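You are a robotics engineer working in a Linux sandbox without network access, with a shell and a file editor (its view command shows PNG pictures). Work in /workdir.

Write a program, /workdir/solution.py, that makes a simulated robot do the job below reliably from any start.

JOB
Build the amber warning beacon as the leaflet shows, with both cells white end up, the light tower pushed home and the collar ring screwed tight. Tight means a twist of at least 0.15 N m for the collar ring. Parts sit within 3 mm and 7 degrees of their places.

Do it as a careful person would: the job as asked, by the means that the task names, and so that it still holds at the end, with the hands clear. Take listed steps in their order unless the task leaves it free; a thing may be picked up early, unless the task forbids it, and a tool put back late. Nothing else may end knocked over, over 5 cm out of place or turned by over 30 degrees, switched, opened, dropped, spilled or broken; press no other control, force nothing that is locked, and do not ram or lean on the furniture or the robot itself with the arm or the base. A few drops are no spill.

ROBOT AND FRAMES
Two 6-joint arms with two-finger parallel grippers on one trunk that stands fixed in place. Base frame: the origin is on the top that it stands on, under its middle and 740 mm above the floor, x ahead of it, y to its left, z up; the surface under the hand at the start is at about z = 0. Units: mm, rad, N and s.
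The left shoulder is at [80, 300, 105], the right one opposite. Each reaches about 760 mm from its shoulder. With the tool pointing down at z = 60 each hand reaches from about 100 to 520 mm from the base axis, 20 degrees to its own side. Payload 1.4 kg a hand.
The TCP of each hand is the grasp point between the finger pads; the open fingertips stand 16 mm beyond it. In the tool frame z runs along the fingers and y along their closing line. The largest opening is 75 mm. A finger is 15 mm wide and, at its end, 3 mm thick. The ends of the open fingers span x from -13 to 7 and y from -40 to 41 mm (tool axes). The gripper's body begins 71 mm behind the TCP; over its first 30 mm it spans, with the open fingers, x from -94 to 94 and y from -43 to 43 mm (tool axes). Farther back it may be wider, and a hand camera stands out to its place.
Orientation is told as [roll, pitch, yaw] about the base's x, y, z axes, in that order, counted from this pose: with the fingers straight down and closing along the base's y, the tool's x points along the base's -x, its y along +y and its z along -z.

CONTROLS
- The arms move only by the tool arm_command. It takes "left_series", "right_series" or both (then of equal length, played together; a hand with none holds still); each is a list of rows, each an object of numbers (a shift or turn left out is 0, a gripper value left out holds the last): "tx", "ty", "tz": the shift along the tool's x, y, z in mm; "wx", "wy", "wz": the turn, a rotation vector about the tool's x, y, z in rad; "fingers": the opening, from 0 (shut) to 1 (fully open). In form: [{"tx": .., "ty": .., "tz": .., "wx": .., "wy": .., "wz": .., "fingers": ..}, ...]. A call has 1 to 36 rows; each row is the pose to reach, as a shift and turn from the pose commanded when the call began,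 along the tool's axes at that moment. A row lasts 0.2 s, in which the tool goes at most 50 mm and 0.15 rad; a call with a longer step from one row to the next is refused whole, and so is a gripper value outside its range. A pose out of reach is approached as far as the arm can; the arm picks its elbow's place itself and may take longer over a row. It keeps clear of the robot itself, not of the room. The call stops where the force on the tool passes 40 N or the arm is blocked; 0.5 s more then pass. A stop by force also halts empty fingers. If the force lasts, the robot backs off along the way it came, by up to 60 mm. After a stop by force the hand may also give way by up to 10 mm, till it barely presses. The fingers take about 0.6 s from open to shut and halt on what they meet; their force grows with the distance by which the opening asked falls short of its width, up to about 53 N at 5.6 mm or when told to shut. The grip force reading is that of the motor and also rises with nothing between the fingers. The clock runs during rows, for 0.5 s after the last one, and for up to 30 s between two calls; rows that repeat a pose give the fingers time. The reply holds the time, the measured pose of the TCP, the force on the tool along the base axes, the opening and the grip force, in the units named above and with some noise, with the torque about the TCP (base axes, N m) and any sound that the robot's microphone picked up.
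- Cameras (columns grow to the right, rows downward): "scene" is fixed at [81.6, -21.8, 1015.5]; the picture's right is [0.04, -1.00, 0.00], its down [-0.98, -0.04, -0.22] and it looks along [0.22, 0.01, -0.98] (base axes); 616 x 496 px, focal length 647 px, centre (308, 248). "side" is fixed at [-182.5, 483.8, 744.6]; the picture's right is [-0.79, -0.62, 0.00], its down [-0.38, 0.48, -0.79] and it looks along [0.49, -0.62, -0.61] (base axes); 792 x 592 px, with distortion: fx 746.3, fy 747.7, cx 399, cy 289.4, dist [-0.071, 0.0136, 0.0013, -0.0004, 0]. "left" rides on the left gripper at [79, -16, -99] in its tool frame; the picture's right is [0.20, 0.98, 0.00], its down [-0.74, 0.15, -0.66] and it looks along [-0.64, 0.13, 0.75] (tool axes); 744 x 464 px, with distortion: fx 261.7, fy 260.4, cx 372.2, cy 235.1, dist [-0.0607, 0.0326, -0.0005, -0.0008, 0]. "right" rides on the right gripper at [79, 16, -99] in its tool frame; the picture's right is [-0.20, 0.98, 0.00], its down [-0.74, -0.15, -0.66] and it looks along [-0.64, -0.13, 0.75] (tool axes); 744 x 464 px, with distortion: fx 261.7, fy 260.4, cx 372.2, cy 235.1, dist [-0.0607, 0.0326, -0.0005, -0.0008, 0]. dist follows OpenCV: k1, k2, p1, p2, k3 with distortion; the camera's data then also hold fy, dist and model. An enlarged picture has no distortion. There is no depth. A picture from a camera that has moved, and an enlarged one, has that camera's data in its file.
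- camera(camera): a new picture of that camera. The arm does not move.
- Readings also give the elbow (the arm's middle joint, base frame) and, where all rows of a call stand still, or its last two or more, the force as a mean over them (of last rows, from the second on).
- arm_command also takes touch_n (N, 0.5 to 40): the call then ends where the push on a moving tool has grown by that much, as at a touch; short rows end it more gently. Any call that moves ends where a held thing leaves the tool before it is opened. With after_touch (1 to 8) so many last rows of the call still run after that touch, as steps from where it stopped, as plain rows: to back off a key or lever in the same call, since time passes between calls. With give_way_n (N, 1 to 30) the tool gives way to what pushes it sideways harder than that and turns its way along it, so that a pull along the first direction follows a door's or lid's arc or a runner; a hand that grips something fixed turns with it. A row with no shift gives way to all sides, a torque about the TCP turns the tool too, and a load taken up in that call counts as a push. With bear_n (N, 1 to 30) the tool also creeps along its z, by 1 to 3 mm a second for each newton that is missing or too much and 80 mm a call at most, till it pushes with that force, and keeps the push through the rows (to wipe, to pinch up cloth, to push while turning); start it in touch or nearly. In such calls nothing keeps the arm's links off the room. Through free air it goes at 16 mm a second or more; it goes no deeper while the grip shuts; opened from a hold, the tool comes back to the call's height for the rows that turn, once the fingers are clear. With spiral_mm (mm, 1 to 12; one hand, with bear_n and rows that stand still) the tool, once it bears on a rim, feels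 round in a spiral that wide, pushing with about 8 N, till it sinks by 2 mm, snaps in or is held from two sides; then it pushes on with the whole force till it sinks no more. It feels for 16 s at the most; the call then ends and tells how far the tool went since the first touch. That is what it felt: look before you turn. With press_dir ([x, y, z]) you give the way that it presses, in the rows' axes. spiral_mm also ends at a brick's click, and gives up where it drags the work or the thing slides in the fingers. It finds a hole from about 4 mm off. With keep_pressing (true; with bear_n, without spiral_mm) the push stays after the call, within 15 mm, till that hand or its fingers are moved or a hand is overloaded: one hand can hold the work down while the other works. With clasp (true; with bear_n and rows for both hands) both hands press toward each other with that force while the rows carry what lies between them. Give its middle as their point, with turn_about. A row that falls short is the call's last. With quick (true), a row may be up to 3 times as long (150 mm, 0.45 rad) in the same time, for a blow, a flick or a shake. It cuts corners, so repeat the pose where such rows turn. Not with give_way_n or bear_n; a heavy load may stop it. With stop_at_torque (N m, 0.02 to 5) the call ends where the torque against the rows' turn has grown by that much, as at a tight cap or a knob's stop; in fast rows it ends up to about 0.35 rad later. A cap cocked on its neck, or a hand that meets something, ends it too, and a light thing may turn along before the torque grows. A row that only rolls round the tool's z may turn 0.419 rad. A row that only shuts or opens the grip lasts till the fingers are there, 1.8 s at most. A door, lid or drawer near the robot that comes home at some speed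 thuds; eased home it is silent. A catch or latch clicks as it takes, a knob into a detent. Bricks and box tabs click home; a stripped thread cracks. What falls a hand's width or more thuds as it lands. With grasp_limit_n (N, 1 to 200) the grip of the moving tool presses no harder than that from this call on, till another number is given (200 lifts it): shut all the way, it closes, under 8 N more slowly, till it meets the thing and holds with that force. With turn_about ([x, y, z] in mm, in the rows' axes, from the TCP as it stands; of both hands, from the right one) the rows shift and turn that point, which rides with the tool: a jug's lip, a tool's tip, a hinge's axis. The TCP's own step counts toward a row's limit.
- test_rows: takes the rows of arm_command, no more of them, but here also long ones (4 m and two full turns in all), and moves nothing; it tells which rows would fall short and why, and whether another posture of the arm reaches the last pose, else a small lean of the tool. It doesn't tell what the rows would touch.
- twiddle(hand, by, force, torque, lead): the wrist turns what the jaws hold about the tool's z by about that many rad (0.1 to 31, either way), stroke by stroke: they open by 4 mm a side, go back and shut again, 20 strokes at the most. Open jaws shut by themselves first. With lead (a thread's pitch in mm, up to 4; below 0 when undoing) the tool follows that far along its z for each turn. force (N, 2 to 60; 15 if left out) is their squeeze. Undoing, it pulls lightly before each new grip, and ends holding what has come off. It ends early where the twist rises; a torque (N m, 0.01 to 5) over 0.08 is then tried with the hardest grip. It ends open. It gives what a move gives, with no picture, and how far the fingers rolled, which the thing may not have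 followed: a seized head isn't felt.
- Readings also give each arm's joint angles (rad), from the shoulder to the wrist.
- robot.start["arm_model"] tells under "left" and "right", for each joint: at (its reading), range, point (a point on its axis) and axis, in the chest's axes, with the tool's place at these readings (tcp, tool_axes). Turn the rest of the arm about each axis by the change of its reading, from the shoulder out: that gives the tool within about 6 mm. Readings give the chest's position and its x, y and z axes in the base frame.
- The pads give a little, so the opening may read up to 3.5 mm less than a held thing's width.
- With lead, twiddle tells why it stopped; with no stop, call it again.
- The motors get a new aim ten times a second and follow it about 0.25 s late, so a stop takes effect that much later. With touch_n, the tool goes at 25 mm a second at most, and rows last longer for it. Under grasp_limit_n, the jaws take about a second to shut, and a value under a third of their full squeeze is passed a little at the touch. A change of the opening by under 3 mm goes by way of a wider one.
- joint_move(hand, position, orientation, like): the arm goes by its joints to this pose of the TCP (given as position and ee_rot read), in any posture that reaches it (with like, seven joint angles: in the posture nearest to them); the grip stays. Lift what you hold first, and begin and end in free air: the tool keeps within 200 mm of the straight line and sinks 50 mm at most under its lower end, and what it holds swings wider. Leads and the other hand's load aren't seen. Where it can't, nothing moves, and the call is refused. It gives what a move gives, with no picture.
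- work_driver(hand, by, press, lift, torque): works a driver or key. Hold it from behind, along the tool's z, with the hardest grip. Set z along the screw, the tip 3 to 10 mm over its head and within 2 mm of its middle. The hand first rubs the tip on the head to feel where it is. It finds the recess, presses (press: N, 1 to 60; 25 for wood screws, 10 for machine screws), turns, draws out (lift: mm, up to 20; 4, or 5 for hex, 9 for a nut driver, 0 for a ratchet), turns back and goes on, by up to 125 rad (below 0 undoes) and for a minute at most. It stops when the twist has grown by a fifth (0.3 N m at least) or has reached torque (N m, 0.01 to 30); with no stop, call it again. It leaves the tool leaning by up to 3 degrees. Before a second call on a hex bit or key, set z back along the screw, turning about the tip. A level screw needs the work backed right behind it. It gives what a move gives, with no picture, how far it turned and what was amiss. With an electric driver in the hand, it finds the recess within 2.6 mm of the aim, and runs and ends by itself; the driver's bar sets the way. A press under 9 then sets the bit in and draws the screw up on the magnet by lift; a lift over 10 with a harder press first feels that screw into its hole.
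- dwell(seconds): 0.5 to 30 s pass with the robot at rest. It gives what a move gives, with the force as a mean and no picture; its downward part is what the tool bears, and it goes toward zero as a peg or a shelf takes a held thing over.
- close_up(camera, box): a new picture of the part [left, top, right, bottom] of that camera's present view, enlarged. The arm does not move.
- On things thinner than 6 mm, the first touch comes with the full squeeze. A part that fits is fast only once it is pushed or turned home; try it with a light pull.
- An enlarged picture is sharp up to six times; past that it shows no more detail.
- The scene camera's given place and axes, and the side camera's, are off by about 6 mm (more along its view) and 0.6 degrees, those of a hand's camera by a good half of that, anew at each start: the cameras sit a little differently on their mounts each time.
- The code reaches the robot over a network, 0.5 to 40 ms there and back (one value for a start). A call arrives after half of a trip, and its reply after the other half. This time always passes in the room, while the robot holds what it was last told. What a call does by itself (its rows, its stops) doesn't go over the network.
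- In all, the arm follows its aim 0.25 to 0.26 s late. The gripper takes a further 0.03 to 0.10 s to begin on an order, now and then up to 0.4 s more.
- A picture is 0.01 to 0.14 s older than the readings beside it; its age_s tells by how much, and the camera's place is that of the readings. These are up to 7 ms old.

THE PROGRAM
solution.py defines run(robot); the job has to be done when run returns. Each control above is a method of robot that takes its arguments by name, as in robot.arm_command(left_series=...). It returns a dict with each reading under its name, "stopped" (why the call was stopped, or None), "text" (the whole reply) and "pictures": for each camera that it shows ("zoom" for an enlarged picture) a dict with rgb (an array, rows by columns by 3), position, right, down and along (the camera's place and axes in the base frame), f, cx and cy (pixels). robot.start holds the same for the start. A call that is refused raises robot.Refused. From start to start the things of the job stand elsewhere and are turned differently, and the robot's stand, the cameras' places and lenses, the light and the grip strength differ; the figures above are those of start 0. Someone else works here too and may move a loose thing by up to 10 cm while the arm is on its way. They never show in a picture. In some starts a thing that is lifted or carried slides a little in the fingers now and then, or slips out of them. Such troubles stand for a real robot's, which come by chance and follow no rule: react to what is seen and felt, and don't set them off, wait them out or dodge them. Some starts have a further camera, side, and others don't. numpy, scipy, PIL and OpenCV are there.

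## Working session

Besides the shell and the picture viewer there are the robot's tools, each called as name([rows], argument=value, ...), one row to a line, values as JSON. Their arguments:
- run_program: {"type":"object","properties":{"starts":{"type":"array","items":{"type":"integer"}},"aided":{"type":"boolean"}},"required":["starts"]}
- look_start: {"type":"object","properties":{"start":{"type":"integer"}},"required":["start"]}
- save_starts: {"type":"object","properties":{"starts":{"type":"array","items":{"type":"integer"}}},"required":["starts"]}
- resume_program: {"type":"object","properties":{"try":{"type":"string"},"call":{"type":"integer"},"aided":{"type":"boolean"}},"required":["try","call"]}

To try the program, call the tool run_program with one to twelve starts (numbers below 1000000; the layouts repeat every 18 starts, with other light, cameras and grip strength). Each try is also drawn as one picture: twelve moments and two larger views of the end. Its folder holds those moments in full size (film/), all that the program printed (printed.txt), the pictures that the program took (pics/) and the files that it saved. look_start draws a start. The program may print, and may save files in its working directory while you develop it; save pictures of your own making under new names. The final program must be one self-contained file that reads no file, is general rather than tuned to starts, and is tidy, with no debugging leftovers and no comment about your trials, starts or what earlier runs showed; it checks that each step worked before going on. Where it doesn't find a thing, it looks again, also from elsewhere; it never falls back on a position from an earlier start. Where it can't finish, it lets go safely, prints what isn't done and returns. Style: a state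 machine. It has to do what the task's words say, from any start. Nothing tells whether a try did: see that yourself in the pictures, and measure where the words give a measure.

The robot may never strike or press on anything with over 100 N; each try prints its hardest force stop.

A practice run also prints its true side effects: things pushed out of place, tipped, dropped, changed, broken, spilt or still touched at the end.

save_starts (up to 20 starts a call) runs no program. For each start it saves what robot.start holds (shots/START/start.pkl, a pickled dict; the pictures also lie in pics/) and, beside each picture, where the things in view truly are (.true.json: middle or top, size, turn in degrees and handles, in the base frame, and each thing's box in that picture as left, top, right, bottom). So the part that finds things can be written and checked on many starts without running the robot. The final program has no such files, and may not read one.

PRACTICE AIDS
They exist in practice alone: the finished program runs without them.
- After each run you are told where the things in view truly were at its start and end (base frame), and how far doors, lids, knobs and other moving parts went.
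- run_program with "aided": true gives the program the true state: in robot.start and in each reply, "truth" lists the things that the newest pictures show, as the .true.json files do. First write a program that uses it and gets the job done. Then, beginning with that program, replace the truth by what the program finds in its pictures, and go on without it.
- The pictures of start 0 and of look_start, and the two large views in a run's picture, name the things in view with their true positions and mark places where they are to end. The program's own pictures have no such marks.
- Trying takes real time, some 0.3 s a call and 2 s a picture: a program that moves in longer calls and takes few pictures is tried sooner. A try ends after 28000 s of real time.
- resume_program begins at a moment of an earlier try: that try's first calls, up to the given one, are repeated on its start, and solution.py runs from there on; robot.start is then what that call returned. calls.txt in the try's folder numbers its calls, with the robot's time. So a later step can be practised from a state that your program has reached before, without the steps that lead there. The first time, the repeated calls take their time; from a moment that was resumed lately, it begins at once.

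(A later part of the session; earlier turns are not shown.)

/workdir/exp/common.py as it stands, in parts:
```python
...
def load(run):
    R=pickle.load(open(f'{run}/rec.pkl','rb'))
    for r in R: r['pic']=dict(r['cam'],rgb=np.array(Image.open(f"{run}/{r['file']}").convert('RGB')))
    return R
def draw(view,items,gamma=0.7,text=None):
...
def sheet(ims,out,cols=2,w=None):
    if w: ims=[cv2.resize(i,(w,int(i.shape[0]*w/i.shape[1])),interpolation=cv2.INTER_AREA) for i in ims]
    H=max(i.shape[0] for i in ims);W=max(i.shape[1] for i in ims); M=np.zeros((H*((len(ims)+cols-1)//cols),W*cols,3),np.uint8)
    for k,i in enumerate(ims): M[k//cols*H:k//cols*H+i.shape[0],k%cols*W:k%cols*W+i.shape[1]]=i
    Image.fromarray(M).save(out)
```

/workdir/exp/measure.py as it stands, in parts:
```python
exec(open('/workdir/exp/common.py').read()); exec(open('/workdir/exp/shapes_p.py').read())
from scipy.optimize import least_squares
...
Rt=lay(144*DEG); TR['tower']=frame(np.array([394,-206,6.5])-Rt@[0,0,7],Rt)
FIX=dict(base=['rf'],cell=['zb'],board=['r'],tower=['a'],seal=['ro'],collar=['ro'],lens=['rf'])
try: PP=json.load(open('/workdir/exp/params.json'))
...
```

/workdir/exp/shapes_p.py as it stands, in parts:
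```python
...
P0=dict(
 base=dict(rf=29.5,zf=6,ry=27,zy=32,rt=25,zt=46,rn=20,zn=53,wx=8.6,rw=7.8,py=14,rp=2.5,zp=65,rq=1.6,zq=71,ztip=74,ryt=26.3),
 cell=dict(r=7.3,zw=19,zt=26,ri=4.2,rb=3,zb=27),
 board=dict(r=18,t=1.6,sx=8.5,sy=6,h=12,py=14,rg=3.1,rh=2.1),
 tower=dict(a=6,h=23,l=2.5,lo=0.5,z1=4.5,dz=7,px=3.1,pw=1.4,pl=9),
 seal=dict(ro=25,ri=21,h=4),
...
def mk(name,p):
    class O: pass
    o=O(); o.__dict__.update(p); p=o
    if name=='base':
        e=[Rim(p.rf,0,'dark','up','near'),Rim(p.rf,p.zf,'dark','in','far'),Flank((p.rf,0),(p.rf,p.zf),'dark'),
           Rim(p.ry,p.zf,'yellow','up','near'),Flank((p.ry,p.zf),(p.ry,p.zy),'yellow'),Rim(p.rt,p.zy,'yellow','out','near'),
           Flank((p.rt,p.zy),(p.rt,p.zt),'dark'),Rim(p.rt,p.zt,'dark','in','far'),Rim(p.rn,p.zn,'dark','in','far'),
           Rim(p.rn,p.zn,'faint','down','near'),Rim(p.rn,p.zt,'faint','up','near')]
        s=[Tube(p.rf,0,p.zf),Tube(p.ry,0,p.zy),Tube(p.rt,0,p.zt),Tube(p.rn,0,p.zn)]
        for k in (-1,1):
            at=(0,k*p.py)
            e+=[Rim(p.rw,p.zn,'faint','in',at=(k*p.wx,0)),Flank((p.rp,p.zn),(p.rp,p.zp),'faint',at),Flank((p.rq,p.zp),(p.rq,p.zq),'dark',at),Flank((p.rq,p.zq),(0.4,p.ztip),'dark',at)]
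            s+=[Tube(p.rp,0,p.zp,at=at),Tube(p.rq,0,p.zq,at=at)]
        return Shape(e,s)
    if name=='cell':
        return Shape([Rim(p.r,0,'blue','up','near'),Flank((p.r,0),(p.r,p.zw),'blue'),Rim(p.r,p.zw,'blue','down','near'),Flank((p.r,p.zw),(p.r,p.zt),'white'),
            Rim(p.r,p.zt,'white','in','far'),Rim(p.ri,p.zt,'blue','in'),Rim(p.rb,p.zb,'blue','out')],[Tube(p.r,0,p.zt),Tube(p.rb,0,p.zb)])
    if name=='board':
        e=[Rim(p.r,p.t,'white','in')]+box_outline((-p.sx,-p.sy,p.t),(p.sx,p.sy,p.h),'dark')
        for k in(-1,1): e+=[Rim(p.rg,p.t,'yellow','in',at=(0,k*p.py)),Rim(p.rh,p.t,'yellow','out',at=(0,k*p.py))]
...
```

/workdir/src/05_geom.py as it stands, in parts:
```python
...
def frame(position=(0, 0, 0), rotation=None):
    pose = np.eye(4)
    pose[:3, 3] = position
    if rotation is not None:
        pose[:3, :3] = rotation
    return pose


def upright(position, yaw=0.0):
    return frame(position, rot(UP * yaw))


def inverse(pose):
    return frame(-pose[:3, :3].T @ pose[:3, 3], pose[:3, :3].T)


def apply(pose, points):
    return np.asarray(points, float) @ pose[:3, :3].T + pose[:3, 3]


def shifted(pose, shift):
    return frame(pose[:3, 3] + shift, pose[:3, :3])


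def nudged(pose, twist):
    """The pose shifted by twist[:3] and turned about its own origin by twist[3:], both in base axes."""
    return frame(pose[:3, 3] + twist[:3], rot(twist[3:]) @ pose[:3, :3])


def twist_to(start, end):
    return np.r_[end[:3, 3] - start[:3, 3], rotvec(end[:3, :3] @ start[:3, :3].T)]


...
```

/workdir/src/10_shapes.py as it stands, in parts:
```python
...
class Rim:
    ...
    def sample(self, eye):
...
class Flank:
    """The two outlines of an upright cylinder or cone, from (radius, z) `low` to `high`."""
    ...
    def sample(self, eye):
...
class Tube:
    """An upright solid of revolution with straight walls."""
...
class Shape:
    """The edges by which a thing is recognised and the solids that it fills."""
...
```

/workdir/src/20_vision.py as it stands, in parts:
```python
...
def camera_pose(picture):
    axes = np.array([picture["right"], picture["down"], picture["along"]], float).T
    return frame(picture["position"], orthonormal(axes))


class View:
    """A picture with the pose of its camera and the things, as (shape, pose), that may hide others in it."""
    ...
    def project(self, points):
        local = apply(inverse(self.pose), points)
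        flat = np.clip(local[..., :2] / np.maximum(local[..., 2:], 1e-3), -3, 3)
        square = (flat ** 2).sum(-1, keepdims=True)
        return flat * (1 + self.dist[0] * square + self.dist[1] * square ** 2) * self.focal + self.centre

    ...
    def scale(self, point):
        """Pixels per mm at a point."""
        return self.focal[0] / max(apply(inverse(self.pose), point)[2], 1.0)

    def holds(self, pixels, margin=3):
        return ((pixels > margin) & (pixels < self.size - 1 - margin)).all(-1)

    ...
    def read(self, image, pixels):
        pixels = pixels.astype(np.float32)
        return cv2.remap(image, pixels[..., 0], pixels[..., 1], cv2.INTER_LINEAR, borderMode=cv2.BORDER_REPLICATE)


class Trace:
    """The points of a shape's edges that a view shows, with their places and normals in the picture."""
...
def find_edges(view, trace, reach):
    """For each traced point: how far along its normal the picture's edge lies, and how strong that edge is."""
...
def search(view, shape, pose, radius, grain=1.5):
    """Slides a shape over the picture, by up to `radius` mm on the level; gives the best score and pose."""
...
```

View /workdir/pics/m1.png

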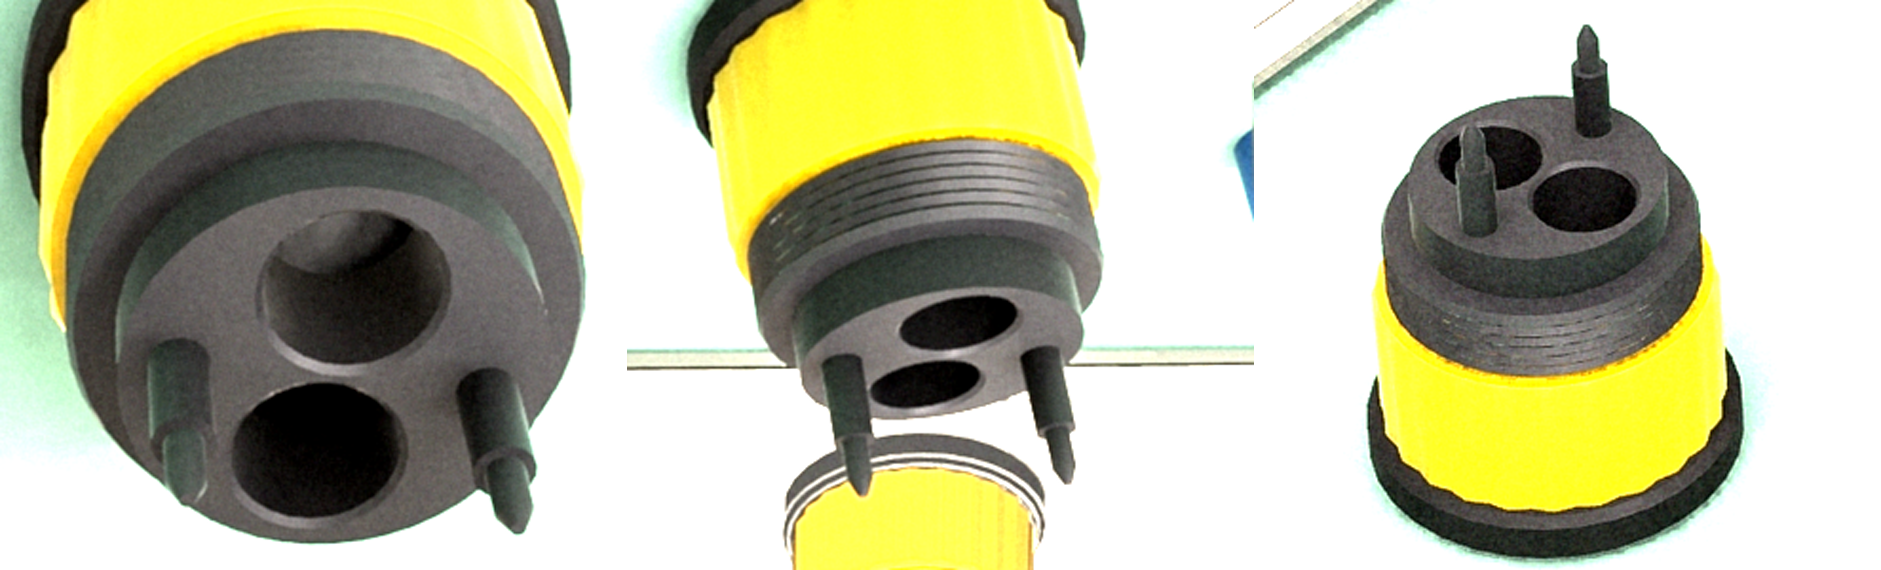

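```bash
cd /workdir && python3 - <<'E'
s=open('exp/shapes_p.py').read()
s=s.replace("ryt=26.3)","rw2=8.4,rt2=24,zt2=45,rs=24.6,ry2=27.2,ch=0.8)")
s=s.replace("Flank((p.ry,p.zf),(p.ry,p.zy),'yellow'),Rim(p.rt,p.zy,'yellow','out','near')","Flank((p.ry2,p.zf+8),(p.ry2,p.zy-1),'yellow'),Rim(p.rs,p.zy,'yellow','out','near')")
s=s.replace("Flank((p.rt,p.zy),(p.rt,p.zt),'dark'),Rim(p.rt,p.zt,'dark','in','far')","Flank((p.rt,p.zy+5),(p.rt,p.zt-2),'dark'),Rim(p.rt2,p.zt2,'dark','in','far')")
s=s.replace("Rim(p.rn,p.zt,'faint','up','near')]","]")
s=s.replace("Tube(p.rt,0,p.zt),Tube(p.rn,0,p.zn)]","Tube(min(p.rt,p.rt2,p.rs),0,p.zt2),Tube(p.rn,0,p.zn-p.ch)]")
s=s.replace("Rim(p.rw,p.zn,'faint','in',at=(k*p.wx,0))","Rim(p.rw2,p.zn,'faint','in','near',at=(k*p.wx,0)),Rim(p.rw,p.zn-p.ch,'faint','in','far',at=(k*p.wx,0))")
s=s.replace("Tube(p.ry,0,p.zy)","Tube(p.ry,0,p.zy-.3)")
open('exp/shapes_p.py','w').write(s)
s=open('exp/measure.py').read()
s=s.replace("base=['rf']","base=['rf','ch','zt','zy','zt2']")
open('exp/measure.py','w').write(s)
E
rm exp/params.json; python3 exp/measure.py base zf=8 zy=33 zt=45 zt2=44 wx=9 zn=52.7 rt=24.7; for n in cell board tower seal collar lens; do echo $n; python3 exp/measure.py $n; done; python3 - <<'E'
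from PIL import Image
import numpy as np
L=[]
for n in ('cell','board','tower','seal','collar','lens'):
    a=np.array(Image.open(f'/workdir/pics/fit_{n}.png'))[:462,120:620]; L.append(a)
Image.fromarray(np.vstack([np.hstack(L[:3]),np.hstack(L[3:])])).save('/workdir/pics/m1.png')
E
```

```text
0.6919060052219321 265
0.6825396825396826 258
0.8136482939632546 310
0.8242894056847545 319
{'rf': 29.5, 'zf': 7.49, 'ry': 26.73, 'zy': 33.0, 'rt': 24.67, 'zt': 45.0, 'rn': 19.87, 'zn': 52.83, 'wx': 9.12, 'rw': 8.05, 'py': 14.28, 'rp': 2.63, 'zp': 65.22, 'rq': 1.62, 'zq': 70.13, 'ztip': 73.34, 'rw2': 8.53, 'rt2': 24.4, 'zt2': 44.0, 'rs': 24.5, 'ry2': 27.2, 'ch': 0.8}
q 0.83 319 [ 4.75 11.6   2.5 ] [ 0.75 -3.29  4.48] sd [0.11 0.08 0.18 0.09 0.1  0.39] 0.04s
q 0.83 315 [ 4.23 10.06  2.36] [ 0.44 -3.07  4.29] sd [0.11 0.08 0.19 0.1  0.12 0.34] 0.04s
q 0.86 332 [ 3.31 14.44  3.35] [ 1.31 -3.11  4.21] sd [0.11 0.15 0.23 0.15 0.11 0.32] 0.04s
q 0.92 355 [ 5.7  12.3  12.97] [-0.53 -3.96  3.62] sd [0.27 0.16 0.15 0.14 0.16 0.66] 0.04s
cell
0.7807017543859649 89
0.7699115044247787 87
{'r': 8.26, 'zw': 18.24, 'zt': 25.95, 'ri': 4.74, 'rb': 3.34, 'zb': 27}
q 0.91 114 [-3.6  28.   -8.86] [ 1.3  -0.26 38.58] sd [    0.14     0.34     0.56   170.09  1274.97 56787.87] 0.03s
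q 0.93 115 [ 0.78 22.39 -8.95] [ 2.67  0.19 40.18] sd [    0.28     0.18     0.59   954.4   2119.95 51547.14] 0.03s
board
0.8282828282828283 164
0.7704081632653061 151
{'r': 18, 't': 1.78, 'sx': 8.23, 'sy': 5.81, 'h': 11.81, 'py': 14.01, 'rg': 3.15, 'rh': 2.23}
q 1.00 196 [-2.25 -1.38  4.66] [1.07 0.12 3.  ] sd [0.15 0.06 0.25 0.2  0.29 0.18] 0.03s
q 0.95 185 [-5.07  2.48  4.32] [1.18 0.11 2.85] sd [0.09 0.16 0.26 0.25 0.28 0.21] 0.03s
tower
0.8375 134
0.91 91
0.70625 113
{'a': 6, 'h': 22.4, 'l': 2.42, 'lo': 0.2, 'z1': 4.28, 'dz': 7.03, 'px': 3.2, 'pw': 1.45, 'pl': 7.57}
q 0.93 125 [-1.87  4.84  5.69] [ 0.4  -2.87  4.84] sd [0.28 0.03 0.45 0.59 0.52 0.39] 0.03s
q 0.97 88 [-1.2   4.24  6.9 ] [ 0.91 -2.79  4.86] sd [0.37 0.29 0.65 0.62 0.81 0.38] 0.03s
q 0.85 128 [0.5  2.98 7.79] [ 0.52 -3.28  4.48] sd [0.1  0.4  0.56 0.5  0.46 0.22] 0.03s
seal
0.7342342342342343 163
0.6894977168949772 151
0.6363636363636364 140
0.7174887892376681 160
{'ro': 25, 'ri': 20.66, 'h': 3.04}
q 0.92 205 [-4.35 18.02  1.19] [ 3.27 -1.47 -5.07] sd [    0.14     0.2      0.32  1461.8   2905.19 52049.18] 0.02s
q 0.87 192 [-3.31 21.93  9.69] [ 1.87 -3.59 25.78] sd [    0.29     0.45     0.26  2318.61  1997.72 43007.91] 0.02s
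q 0.90 200 [ 3.45 -1.83 -0.25] [-0.26  0.45  1.76] sd [    0.31     0.26     0.28   438.67   264.89 57005.21] 0.02s
q 0.94 210 [-3.55  1.21  0.52] [ 0.59 -0.39  7.27] sd [    0.04     0.2      0.31   347.31   609.78 56687.9 ] 0.02s
collar
0.37174721189591076 100
0.3713235294117647 101
{'ro': 29.5, 'rl': 24.0, 'ri': 28.54, 'h': 21.07}
q 0.50 134 [ 4.85  8.88 -6.72] [-0.99 -1.07 17.78] sd [    0.17     0.14     0.28  1197.78   777.83 56738.91] 0.03s
q 0.39 106 [ 4.79  5.8  -5.3 ] [ 0.72 -0.79  8.09] sd [    0.22     0.12     0.31   706.53   645.95 56226.57] 0.03s
lens
0.7164179104477612 96
0.7368421052631579 98
{'rf': 25, 'hf': 3.23, 'r0': 21.17, 'r1': 18.01, 'z1': 64.88, 'r2': 17.91, 'z2': 65.53}
q 0.89 109 [-0.57 12.31 14.05] [  8.3  -12.79   1.81] sd [    0.15     0.13     0.33  3545.19  2371.54 15630.04] 0.02s
q 0.72 84 [-0.19 11.21 12.72] [-4.49 -9.44 11.41] sd [   0.21    0.2     0.37 1062.8   381.23 6125.5 ] 0.03s
```

View /workdir/pics/m1.png

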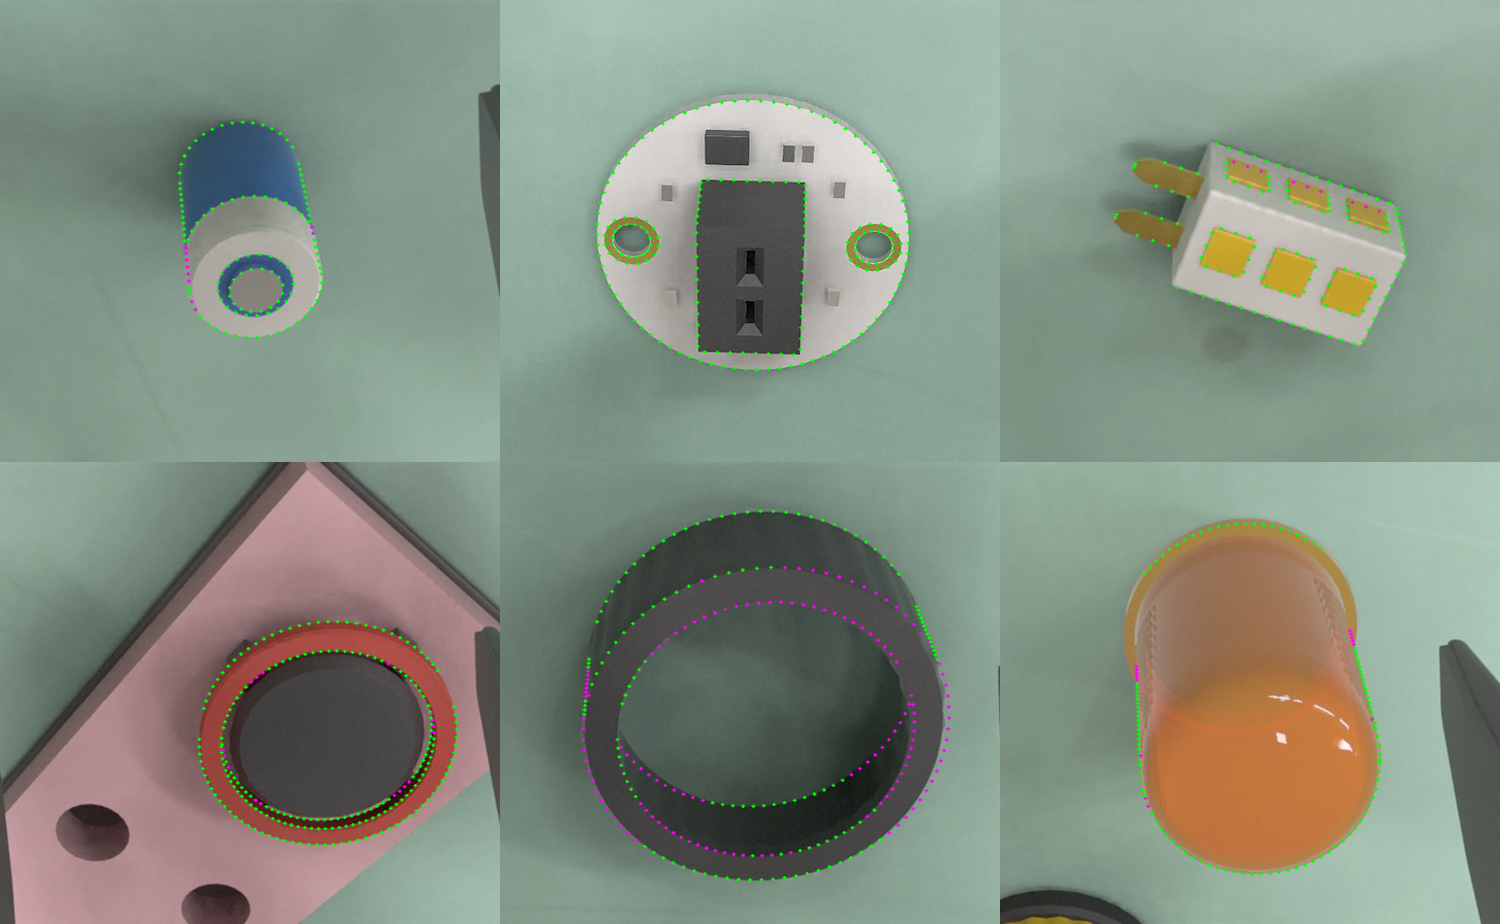

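```bash
cd /workdir && cat > exp/ba.py <<'E'
exec(open('/workdir/exp/common.py').read()); exec(open('/workdir/exp/shapes_p.py').read())
sys.path.insert(0,'/workdir'); from kin import Kin, pose as rpose
from scipy.optimize import least_squares
from scipy.sparse import lil_matrix
R=load('/workdir/runs/004_start0'); st=pickle.load(open('/workdir/shots/0/start.pkl','rb')); K={h:Kin(st,h) for h in('left','right')}
PP=json.load(open('/workdir/exp/params.json'))
for n in('cell','collar','lens','seal'): PP[n]=dict(P0[n])
PP['collar'].update(rl=23.3,ri=26,h=20,rt=28.8,rb=29)
PP['lens'].update(rf=25,r0=21.8,r1=19.5,z1=56,r2=17.5,z2=60)
_mk=mk
def mk(name,p):
    if name=='collar':
        return Shape([Rim(p['rb'],0,'dark','up','near'),Flank((p['ro'],2),(p['ro'],p['h']-2),'dark'),Rim(p['rt'],p['h'],'dark','in','far'),Rim(p['rl'],p['h'],'dark','out','near'),Rim(p['ri'],0,'dark','up','far'),Rim(p['rl'],p['h'],'red','out','far'),Rim(p['rt'],p['h'],'red','in','near')],[Tube(min(p['rb'],p['rt']),0,p['h'],p['ri']+.3),Tube(p['rt'],p['h']-2,p['h'],p['rl'])])
    if name=='lens':
        return Shape([Rim(p['rf'],0,'amber','up','near'),Flank((p['r0'],14),(p['r1'],52),'amber'),Rim(p['r2'],p['z2'],'amber','in','far')],[Tube(p['rf'],0,2),Tube(p['r2']-1,0,p['z2']-2)])
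    return _mk(name,p)
Rt=rot(UP*144*DEG)@rot([np.pi/2,0,0])
OB=[('base',upright([424,-110,0],5*DEG)),('cell',upright([162,-1,0])),('cell',upright([445,-30,0])),('board',upright([424,112,0],-21*DEG)),('seal',upright([268,46,25])),('collar',upright([260,-204,0])),('lens',upright([313,-100,0])),('tower',frame(np.array([394,-206,6.5])-Rt@[0,0,7.4],Rt))]
SH={n:mk(n,PP[n]) for n in PP}
pairs=[(R[i],R[i+1]) for i in range(9,47,2)]+[(R[0],None)]
# rough kinematic calibration from the zoom fits
def Q(r): return np.array(r['read'][r['hand']+'_joint angles'])[[0,1,3,4,5,6]]
def cam(r,d):
    k=K[r['hand']]; return k.fk(Q(r)+d)@inverse(k.fk(Q(r)))@camera_pose(r['pic'])
meas=[]
for a,z in pairs:
    if a['name'] in('base','board','tower','seal'):
        v=View(z['pic']); T0=[T for n,T in OB if n==a['name']][0]; sh=SH[a['name']]; best=None
        for dz in(-5,0,5,10,15):
            s,T=search(v,sh,shifted(T0,[0,0,dz]),40,2); f=fit(v,sh,T,[20,20,20,.1,.1,.1],2.5); f=fit(v,sh,f.pose,[20,20,20,.1,.1,.1],1.5)
            if best is None or f.count>best.count: best=f
        meas.append((a,inverse(v.pose)@best.pose,T0,a['name']))
D={}
for h in K:
    f=lambda d: np.concatenate([twist_to(T0,cam(a,d)@M)*[1,1,1,150,150,0 if n=='seal' else 150] for a,M,T0,n in meas if a['hand']==h]+[d*30])
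    s=least_squares(f,np.zeros(6)); D[h]=s.x; print(h,s.x/DEG); print(s.fun[:-6].reshape(-1,6))
C=[cam(a,D[a['hand']]) for a,z in pairs]
views=[[View(r['pic']) for r in pr if r] for pr in pairs]
FIXED={('base','ch'),('base','zt'),('base','zy'),('base','zt2'),('lens','hf'),('lens','z1'),('tower','lo')}
keys=[(n,k) for n in PP for k in PP[n] if (n,k) not in FIXED]
poses=[T for n,T in OB]; PP['tower']['lo']=.4
for it,span in enumerate((8,5,3,2,1.5,1,.7,.5,.4,.3)):
    SH={n:mk(n,PP[n]) for n in PP}; cnt={n:[e.count for e in SH[n].edges] for n in SH}; obs=[]
    for i,vs in enumerate(views):
        for v in vs:
            v.pose=C[i]
            for j,(n,_) in enumerate(OB):
                u=v.project(poses[j][:3,3]); 
                if not v.holds(u,-60) or v.scale(poses[j][:3,3])>30: continue
                v.screens=[(SH[m],poses[k]) for k,(m,_) in enumerate(OB) if k!=j and m=='base']
                t=Trace(v,SH[n],poses[j])
                if len(t.chosen)<8: continue
                sc=v.scale(poses[j][:3,3]); g,s=find_edges(v,t,min(30,max(2,span*sc))); ok=(s>.1)
                if sc<2.5 and n=='base': ok&=t.cues!=1
                if ok.sum()>8 and (it<5 or (abs(g[ok])<1.3).sum()>.4*len(g)): obs.append((i,v,j,t.chosen[ok],(t.pixels+g[:,None]*t.normals)[ok],t.normals[ok],np.clip(s[ok]/.3,0,1)*(1 if sc>2.5 else .7)))
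    nk=len(keys); nc=len(C); S=np.array([1,1,1,.01,.01,.01])
    def unpack(x):
        q={n:dict(PP[n]) for n in PP}
        for (n,k),d in zip(keys,x): q[n][k]+=d
        return q,[nudged(c,x[nk+6*i:][:6]*S) for i,c in enumerate(C)],[nudged(T,x[nk+6*nc+6*j:][:6]*S) for j,T in enumerate(poses)]
    def res(x):
        q,cs,ts=unpack(x); s2={n:mk(n,q[n]) for n in q}; out=[]
        for n in s2:
            for e,c in zip(s2[n].edges,cnt[n]): e.count=c
        for i,v,j,ch,px,nn,w in obs:
            v.pose=cs[i]; P=s2[OB[j][0]].sample(apply(inverse(ts[j]),v.eye))[0][ch]; out.append(((v.project(apply(ts[j],P))-px)*nn).sum(1)*w)
        return np.concatenate(out+[(100 if it<4 else 1)*x[:nk],.05*x[nk:nk+6*nc]]+[twist_to(T0,T)*[3,3,3 if n in('seal','tower') else 100,3000,3000,200] for T,(n,T0) in zip(ts,OB)])
    N=nk+6*nc+6*len(OB); m=sum(len(o[3]) for o in obs); Sp=lil_matrix((m+N,N),dtype=int); r0=0
    for i,v,j,ch,*_ in obs:
        cols=[a for a,(n,k) in enumerate(keys) if n==OB[j][0]]+list(range(nk+6*i,nk+6*i+6))+list(range(nk+6*nc+6*j,nk+6*nc+6*j+6))
        Sp[r0:r0+len(ch),cols]=1; r0+=len(ch)
    for a in range(nk+6*nc): Sp[m+a,a]=1
    for j in range(len(OB)): Sp[m+nk+6*nc+6*j:m+nk+6*nc+6*j+6,nk+6*nc+6*j:nk+6*nc+6*j+6]=1
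    from scipy.optimize._numdiff import approx_derivative, group_columns
    Sp=Sp.tocsr(); x=np.zeros(N); r=res(x); J=approx_derivative(res,x,method='2-point',abs_step=1e-3,sparsity=(Sp,group_columns(Sp))).toarray()
    for k in range(6):
        e=r+J@x; w=1/(1+(e/max(.7,span*1.2))**2)**2; w[m:]=1; x=-np.linalg.solve((J.T*w)@J,(J.T*w)@r)
    PP,C,poses=unpack(x); print(it,len(obs),m,np.median(abs(r[:m])))
for n in PP: print(n,{k:round(float(v),2) for k,v in PP[n].items()})
for T,(n,T0) in zip(poses,OB): print(n,twist_to(T0,T)/[1,1,1,DEG,DEG,DEG])
pickle.dump(dict(PP=PP,C=C,poses=poses,recs=[dict(hand=a['hand'],q=Q(a),cam=camera_pose(a['pic']),read=a['read'],name=a['name'],n=sum(o[0]==i for o in obs)) for i,(a,z) in enumerate(pairs)]),open('/workdir/exp/ba.pkl','wb'))
SH={n:mk(n,PP[n]) for n in PP}; ims=[]
for i,(a,z) in enumerate(pairs):
    if z and a['name'] in('cell','lens','collar') or i in (14,): 
        v=views[i][1]; v.pose=C[i]; v.screens=[]; ims.append(draw(v,[(SH[n],T) for (n,_),T in zip(OB,poses) if n==a['name']])[:,120:620])
sheet(ims,'/workdir/pics/m1.png',4,440)
E
time python3 exp/ba.py
```

```text
left [-0.5  -0.    0.47 -0.73 -0.87 -3.53]
[[ 0.09 -0.16  2.62  0.33  0.55 -0.03]
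 [-2.34  2.35  3.09  0.46  0.16 -0.45]
 [ 4.66 -4.11 -3.63 -0.44  0.45 -0.  ]
 [-2.03 -0.6  -3.06  1.05  0.09 -0.  ]]
right [-1.65  1.55 -1.16  2.4  -0.6   2.59]
[[-5.89 -1.79  3.76  1.22 -0.5   1.31]
 [-6.85 -5.05  3.98  1.65 -0.18  0.8 ]
 [-5.98 -7.91  4.13  0.05 -1.11 -0.22]
 [-0.87 -0.22 -3.15  0.56 -1.09  0.78]
 [-0.53 -1.74 -3.34 -0.33 -0.99  0.21]
 [-2.35  1.11 -2.73  1.41 -0.37 -0.04]
 [ 2.    0.14  3.58 -0.64 -1.68 -0.14]
 [ 0.48  7.02 -4.98  0.58  1.43 -0.  ]
 [ 3.8  13.39 -0.24  1.9  -0.73 -0.  ]]
0 155 18836 2.2569446984543955
1 155 19612 0.6768873908738331
2 157 19428 0.4569321179252789
3 156 19014 0.3755520610456854
4 155 18759 0.34082028091067834
5 102 16459 0.22174242118274595
6 105 16742 0.19858864662995346
7 106 16888 0.191588370779697
8 106 16843 0.18616314047868343
9 106 16888 0.18455743739113734
base {'rf': 29.77, 'zf': 7.66, 'ry': 27.19, 'zy': 33.0, 'rt': 24.91, 'zt': 45.0, 'rn': 20.06, 'zn': 53.33, 'wx': 9.19, 'rw': 8.15, 'py': 14.43, 'rp': 2.65, 'zp': 65.22, 'rq': 1.66, 'zq': 70.81, 'ztip': 74.02, 'rw2': 8.5, 'rt2': 24.79, 'zt2': 44.0, 'rs': 24.64, 'ry2': 27.3, 'ch': 0.8}
cell {'r': 7.51, 'zw': 18.13, 'zt': 25.52, 'ri': 4.2, 'rb': 2.89, 'zb': 26.59}
board {'r': 18.58, 't': 1.25, 'sx': 8.48, 'sy': 5.99, 'h': 11.6, 'py': 14.45, 'rg': 3.25, 'rh': 2.31}
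tower {'a': 6.41, 'h': 23.94, 'l': 2.62, 'lo': 0.4, 'z1': 4.43, 'dz': 7.54, 'px': 3.4, 'pw': 1.54, 'pl': 8.16}
seal {'ro': 24.84, 'ri': 20.54, 'h': 3.03}
collar {'ro': 29.23, 'rl': 23.07, 'ri': 25.8, 'h': 19.48, 'rt': 28.24, 'rb': 29.46}
lens {'rf': 24.79, 'hf': 3.0, 'r0': 22.18, 'r1': 21.24, 'z1': 56.0, 'r2': 19.8, 'z2': 58.73}
base [ 0.03  0.28  0.    0.01  0.01 -0.03]
cell [ 0.5  -0.05 -0.    0.    0.    0.  ]
cell [-0.42  0.28 -0.   -0.16 -0.   -0.  ]
board [ 0.05 -0.34 -0.   -0.    0.    0.04]
seal [-0.1   0.21  0.23 -0.01  0.   -0.  ]
collar [-0.27 -0.23  0.    0.   -0.    0.  ]
lens [-0.08  0.2  -0.   -0.    0.   -0.  ]
tower [ 0.29 -0.36 -0.68 -0.    0.   -0.03]
real	1m11.953s
user	1m15.095s
sys	0m1.596s
```

View /workdir/pics/m1.png

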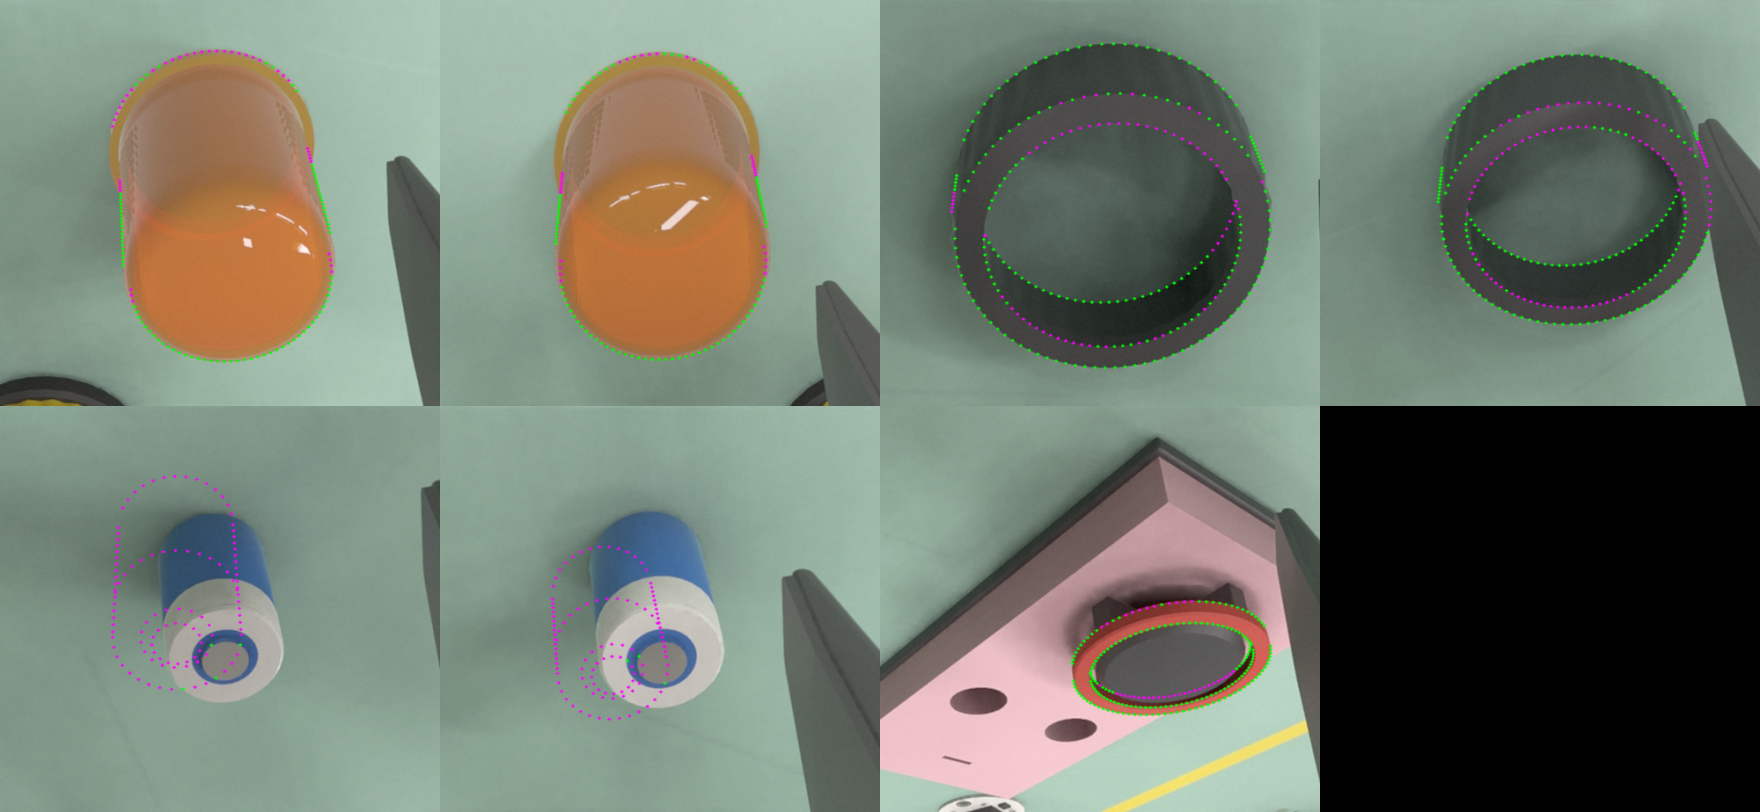

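```bash
cd /workdir && cat > exp/errs.py <<'E'
exec(open('/workdir/exp/common.py').read())
sys.path.insert(0,'/workdir'); from kin import Kin, pose as rpose
from scipy.optimize import least_squares
B=pickle.load(open('/workdir/exp/ba.pkl','rb')); st=pickle.load(open('/workdir/shots/0/start.pkl','rb')); K={h:Kin(st,h) for h in('left','right')}
rows=[]
for r,C in zip(B['recs'],B['C']):
    h=r['hand']; Tr=rpose(r['read'][h+'_position'],r['read'][h+'_ee_rot']); X=inverse(Tr)@r['cam']; Tt=C@inverse(X); tw=twist_to(Tr,Tt); F=K[h].fk(r['q'])
    print(h[0],r['name'].ljust(6),r['n'],r['q'],'X',X[:3,3],'fk-read',twist_to(Tr,F)/[1,1,1,DEG,DEG,DEG],'| true-read',tw[:3],tw[3:]/DEG,'dq',(K[h].ik(Tt,r['q'])[0]-r['q'])/DEG)
E
python3 exp/errs.py | sed 's/  */ /g'
```

```text
r tower 4 [0.25 0.44 1.55 1.16 1.57 0.25] X [ 79.4 15.4 -99.79] fk-read [ 0.76 -0.39 -0.24 -0.06 -0.13 -0. ] | true-read [-2.05 -4.39 3.88] [ 0.45 3.07 -4.76] dq [-1.61 1.64 -2.69 4. -1.33 3.12]
r tower 6 [ 0.33 0.37 1.65 1.13 1.57 -0.57] X [ 80.12 16.15 -100.19] fk-read [-0.23 -0.12 -0.26 -0.02 0.13 -0.06] | true-read [-2.6 -6.62 3. ] [-0.41 2.97 -4.48] dq [-1.6 1.94 -3.01 3.89 -0.59 2.81]
r tower 5 [ 0.35 0.3 1.74 1.1 1.57 -1.25] X [ 80.26 16.96 -99.89] fk-read [-0.07 -0.19 -0.6 0. 0.12 -0.06] | true-read [-0.98 -8.16 2.2 ] [-0.64 2.62 -4.4 ] dq [-1.54 2.11 -3.29 3.74 -0.29 2.8 ]
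r base 5 [ 0.48 0.52 1.19 1.33 1.57 -0.02] X [ 79.97 15.98 -100.29] fk-read [ 0.62 0.22 0.35 -0.02 -0.18 -0.06] | true-read [-1.04 -8.45 1.4 ] [-0.65 3.32 -4.3 ] dq [-1.71 2.4 -3.58 4.56 -0.8 2.61]
r base 7 [0.48 0.54 1.17 1.37 1.64 0.88] X [ 79. 15.09 -100.01] fk-read [ 0.24 -0.13 -0.18 0.12 0.06 -0.07] | true-read [ 1.04 -6.45 1.24] [-0.45 2.99 -4.33] dq [-1.38 2.38 -3.75 4.44 -0.71 2.91]
r base 9 [ 0.49 0.46 1.28 1.33 1.5 -0.8 ] X [ 80.08 15.94 -100.12] fk-read [ 0.47 -0.1 -0.49 -0.04 0.07 0.01] | true-read [ -0.99 -11.05 1.25] [-1.19 3.22 -4.38] dq [-1.76 2.3 -3.55 4.39 -0.33 2.66]
r base 7 [ 0.47 -0.16 2.07 0.74 1.55 -0.02] X [ 79.32 15.88 -100.49] fk-read [-0.17 -0.04 -0.55 -0.05 0.12 0.02] | true-read [-4.05 -8.21 -4.98] [ 0.51 4.11 -3.33] dq [-2.2 1.41 -1.05 2.92 -1.49 2.04]
r lens 8 [0.65 0.24 1.61 1.29 1.57 0.06] X [ 79.89 15.41 -100.01] fk-read [ 0.37 -0.09 -0.19 0.02 0.06 -0. ] | true-read [-0.1 -9.25 2.68] [-1.61 2.73 -4.32] dq [-1.95 1.52 -1.95 3.54 -0.34 2.36]
r lens 5 [0.57 0.23 1.64 1.28 1.57 1.07] X [ 78.88 15.23 -99.87] fk-read [ 0.39 0.33 -0.29 0.09 -0.03 -0.06] | true-read [ 1.63 -7.29 1.99] [-0.98 3.14 -4.38] dq [-1.93 1.67 -2.13 3.7 -0.84 2.36]
r collar 7 [ 0.46 -0.04 2.09 1.1 1.57 -0.14] X [ 80.12 15.53 -99.81] fk-read [ 0.28 0.23 -0.28 0.06 0.02 -0. ] | true-read [-1.2 -7.02 2.7 ] [-0.64 2.71 -4.39] dq [-2.51 1.57 -1.65 2.81 -0.58 1.85]
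r collar 4 [ 0.38 -0.13 2.21 1.07 1.57 0.67] X [ 79.13 15.31 -100.17] fk-read [ 0.25 -0.32 -0.23 -0.12 -0. -0.06] | true-read [-0.78 -3.88 2.63] [-0.18 2.93 -4.17] dq [-2.12 1.61 -1.5 2.65 -1.02 1.96]
r cell 0 [1.23 0.3 1.7 1.14 1.57 0.03] X [ 80.35 16.43 -100.17] fk-read [ 0.19 -0.38 -0.19 0.02 -0.02 -0.06] | true-read [ 5.45 -2.82 -16.13] [-3.42 -2.4 -6.69] dq [-0.24 2.97 0.22 -0.58 3.25 6.47]
r cell 1 [1.16 0.24 1.78 1.12 1.57 0.76] X [ 80.13 15.88 -99.84] fk-read [-0.35 0.03 -0.23 0.01 0.02 0.11] | true-read [ -3. -10.13 13.02] [-4.01 5.47 -7.27] dq [-2.81 1.72 -3.73 7.82 -3.48 4.4 ]
r seal 7 [1.02 0.63 1.18 1.33 1.57 0.02] X [ 80.07 16.34 -100.09] fk-read [ 0.03 0.37 -0.18 0.02 -0.03 -0. ] | true-read [ 3.05 -13.8 0.2 ] [-3.11 1.92 -4.22] dq [-1.84 1.32 -1.47 3.84 -0.06 2.38]
r seal 7 [1.02 0.08 1.97 0.69 1.58 0.02] X [ 79.89 16.52 -100.35] fk-read [ 0.04 0.17 -0.2 0.05 0.01 0.03] | true-read [ 1.24 -17.37 -5.33] [-2.43 3.17 -3.47] dq [-2.43 0.48 -0.02 3.33 -0.86 1.47]
l board 4 [ 0.48 0.69 1.17 1.29 1.57 -0.02] X [ 78.2 -15.65 -99.73] fk-read [-0.35 0.64 -0.54 0.12 0.09 0. ] | true-read [-0.4 3.84 -0.65] [-1.02 -0.06 -3.09] dq [-0.42 -1.13 1.79 -1.27 -0.94 -3.51]
l board 4 [ 0.52 0.58 1.33 1.23 1.57 -0.78] X [ 78.9 -15.39 -99.57] fk-read [ 0.24 0.29 0.19 -0.02 0.04 0. ] | true-read [ 4.35 2.24 -2.04] [-1.87 0.01 -2.62] dq [-0.97 -0.62 1.18 -1.46 -1.63 -3.59]
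l seal 7 [ 0.91 -0.09 2.12 0.81 1.6 0.11] X [ 78.11 -15.74 -99.63] fk-read [0.13 0.18 0.16 0.03 0.02 0. ] | true-read [-0.32 3.84 -0.68] [ 0.17 -0.48 -3.5 ] dq [-0.2 -0.89 1.03 -0.44 -0.63 -3.67]
l seal 6 [ 0.94 0.28 1.68 1.17 1.57 -0.76] X [ 78.98 -15.67 -99.93] fk-read [-0.13 -0.06 0.03 0.01 -0.07 -0.11] | true-read [ 4.78 -1.03 -1.48] [-0.64 0.3 -3.06] dq [-0.63 0.23 -0.07 -0.44 -0.69 -3.58]
r f75 3 [-0.1 0.17 1.67 1.31 1.57 -0.1 ] X [ 79.3 15.4 -100.14] fk-read [ 0.3 0.11 -0.31 -0.03 0.03 0.11] | true-read [-1.93 1.93 4.26] [ 1.4 2.84 -4.36] dq [-0.96 2.18 -3.08 3.8 -1.2 3.48]
```

```bash
cd /workdir && cat > exp/errs2.py <<'E'
exec(open('/workdir/exp/common.py').read())
sys.path.insert(0,'/workdir'); from kin import Kin, pose as rpose
from scipy.optimize import least_squares
B=pickle.load(open('/workdir/exp/ba.pkl','rb')); st=pickle.load(open('/workdir/shots/0/start.pkl','rb')); k=Kin(st,'right')
D=[(r,C) for r,C in zip(B['recs'],B['C']) if r['hand']=='right' and r['n']>2]
def grav(q):
    T,J,P=k.fk(q,True); A=J[3:].T
    ms=[(1.4,(P[1]+P[2])/2,1),(1.0,(P[2]+P[3])/2,2),(.45,P[3],2),(.4,P[4],3),(.4,P[5],4),(.7,apply(T,[-35,0,-80]),5)]
    return np.array([sum(np.cross(c-P[i],[0,0,-9.81*m])@A[i] for m,c,l in ms if l>=i) for i in range(6)])/1000
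G=[grav(r['q']) for r,C in D]; g0=np.mean(G,0); q0=np.mean([r['q'] for r,C in D],0); print(np.array(G)[[0,6,9,11]])
def run(use):
    def f(x,raw=False):
        o=[]
        for (r,C),g in zip(D,G):
            q=r['q']; dq=x[:6]+('flex' in use)*x[12:18]*(g-g0)+('gain' in use)*x[18:24]*(q-q0)
            M=frame(x[6:9]*100,rot(x[9:12])) if 'mount' in use else np.eye(4)
            Bs=frame(x[24:27]*100,rot(x[27:30])) if 'base' in use else np.eye(4)
            T=frame([60,-300,0])@Bs@frame([-60,300,0])@k.fk(q+dq)@M@inverse(k.fk(q))@r['cam']
            X=frame([0,0,127]); o.append(twist_to(C@X,T@X)*[1,1,1,1/DEG*3,1/DEG*3,1/DEG*3])
        if raw: return np.array(o)/[1,1,1,3,3,3]
        return np.r_[np.ravel(o),x/np.r_[[.05]*6,[.04]*3,[.006]*3,[.02]*6,[.02]*6,[.03]*3,[.01]*3]*.5]
    s=least_squares(f,np.zeros(30)); r=f(s.x,True); x=s.x
    print(use,'rms',r.std(0),'off',x[:6]/DEG,'mount',x[6:9]*100,x[9:12]/DEG)
    if 'flex' in use: print('   flex deg/Nm',x[12:18]/DEG)
    if 'gain' in use: print('   gain %',x[18:24]*100)
    if 'base' in use: print('   base',x[24:27]*100,x[27:]/DEG)
    return r
run([]);r=run(['mount']);print(r);run(['mount','flex']);run(['mount','gain']);run(['mount','base']);r=run(['mount','gain','flex','base']);print(r)
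E
python3 exp/errs2.py | sed 's/  */ /g'
```

```text
[[ 0. 10.08 6.06 0.09 0.02 -0. ]
 [ 0. 5.44 6.99 0.95 0.01 -0. ]
 [ 0. 5.54 5.97 0.08 -0.01 0. ]
 [ 0. 11.72 6.15 0.09 0. 0. ]]
[] rms [1.81 3.61 2.2 0.41 0.25 0.21] off [-1.77 1.53 -1.93 3.38 -0.68 2.51] mount [0. 0. 0.] [0. 0. 0.]
['mount'] rms [1.16 3.07 2.2 0.39 0.21 0.21] off [-1.48 1.58 0.15 0.82 -0.63 2.79] mount [ 0.55 -1.93 -9.9 ] [-0.03 0.56 0.05]
[[-1.54 -3.1 -2.3 -0.43 0.15 0.44]
 [-1.36 -1.72 -1.6 -0.26 0.05 0.16]
 [-2.93 -0.78 -1.53 -0.24 0.04 0.08]
 [-0.03 -0.86 -1.75 0.04 -0.1 0.05]
 [-1.24 -1.53 -1.8 0.32 -0.05 0.03]
 [ 0.35 0.83 -1.68 0.05 -0.21 0.12]
 [-1.3 -1.05 3.97 -0.26 -0.42 -0.36]
 [ 0.11 2.37 -0.01 0.26 0.16 -0.01]
 [-0.97 1.09 0.17 0.4 -0.21 0.02]
 [-2.31 1.62 2.27 -0.25 0.34 0.05]
 [-2.64 -0.2 2.94 0.01 0.18 -0.17]
 [ 0.88 5.31 -0.03 0.8 0.23 -0.14]
 [-0.7 5.88 4.2 0.69 -0.12 -0.42]
 [-2.67 -6.49 -1.14 -0.49 0.23 0.04]]
['mount', 'flex'] rms [0.93 3.06 1.38 0.4 0.21 0.21] off [-1.5 1.63 -0.44 1.44 -0.61 2.77] mount [ 0.62 -1.73 -7.38] [-0.07 0.5 0.05]
 flex deg/Nm [ 0. -0.08 0.93 -0.25 1.42 -0.01]
['mount', 'gain'] rms [1.51 2. 1.61 0.43 0.28 0.41] off [-1.39 2. 0.63 0.09 -0.54 2.88] mount [ 0.99 -2.09 -13.76] [-0.15 0.42 0.05]
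 gain % [-1.69 -3.43 -1.32 -0.21 0.57 -0.1 ]
['mount', 'base'] rms [0.56 0.54 0.33 0.15 0.14 0.15] off [-0.55 0.69 0.81 2.17 -1.36 3.7 ] mount [ 1.45 -1.23 -6.82] [0.04 0.33 0.06]
 base [14.15 -3.56 -4.17] [-0.2 -1.1 -0.02]
['mount', 'gain', 'flex', 'base'] rms [0.49 0.5 0.27 0.11 0.09 0.12] off [-0.55 0.37 1.33 1.95 -1.26 3.7 ] mount [ 1.49 -1.3 -3.32] [0.06 0.35 0.06]
 flex deg/Nm [ 0. 0. 0.21 0.4 0.25 -0. ]
 gain % [ 0.44 0.44 -0.22 0.11 -0.29 -0.03]
 base [15.19 -2.55 -0.12] [-0.11 -1.05 -0.02]
[[ 0.77 0.22 0.18 -0.32 0.07 0.34]
 [ 0.33 -0.42 0.14 -0.03 -0.05 0.06]
 [-0.93 -0.65 -0.45 0.09 0.04 -0.03]
 [-0.27 0.46 0.16 -0.02 0.07 0.06]
 [-0.56 0.14 0.21 0.09 0.11 0.03]
 [-0.11 0.99 -0.11 0.07 0.02 0.09]
 [-0.02 -0.51 -0.09 -0.09 -0.05 -0.06]
 [-0.18 0.08 -0.22 0.03 0.06 -0.01]
 [-0.47 0.53 -0.03 0.03 -0.2 0.03]
 [-0.56 0.33 0.34 -0.16 0.06 0. ]
 [ 0.28 -0.08 0.39 0. -0.09 -0.23]
 [ 0.7 -0.26 0.06 0.1 0.12 -0.05]
 [ 0.45 0.21 0.04 0.09 0.09 -0.07]
 [ 0.14 -0.96 -0.63 -0. -0.09 -0.14]]
```

```bash
cd /workdir
cat > exp/fingers.py <<'E'
exec(open('/workdir/exp/common.py').read())
sys.path.insert(0,'/workdir'); from kin import pose as rpose
R=load('/workdir/runs/004_start0')
ims=[]
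for i in (48,51,54):
    r=R[i]; a=r['pic']['rgb'][60:464,220:700]; ims.append(cv2.resize(np.clip(a*1.6,0,255).astype(np.uint8),None,fx=1.3,fy=1.3,interpolation=cv2.INTER_CUBIC))
    print(r['cam']['f'],r['cam']['cx'],r['cam']['cy'],r['read']['right_width'])
for i in (49,52,55):
    r=R[i]; v=View(r['pic']); u=v.project(np.array(r['read']['right_position'])+[0,0,110]).astype(int); a=r['pic']['rgb'][max(u[1]-110,0):u[1]+110,u[0]-130:u[0]+130]; ims.append(cv2.resize(np.clip(a*1.6,0,255).astype(np.uint8),None,fx=2.4,fy=2.4,interpolation=cv2.INTER_CUBIC))
sheet(ims,'/workdir/pics/m1.png',3)
for i in (1,3,5,7): print(R[i]['read']['right_width'])
E
python3 exp/fingers.py
```

```text
907.6 479.3 92.1 75.0
907.6 479.3 92.1 75.0
907.6 479.3 92.1 75.0
75.0
40.0
15.0
0.0
```

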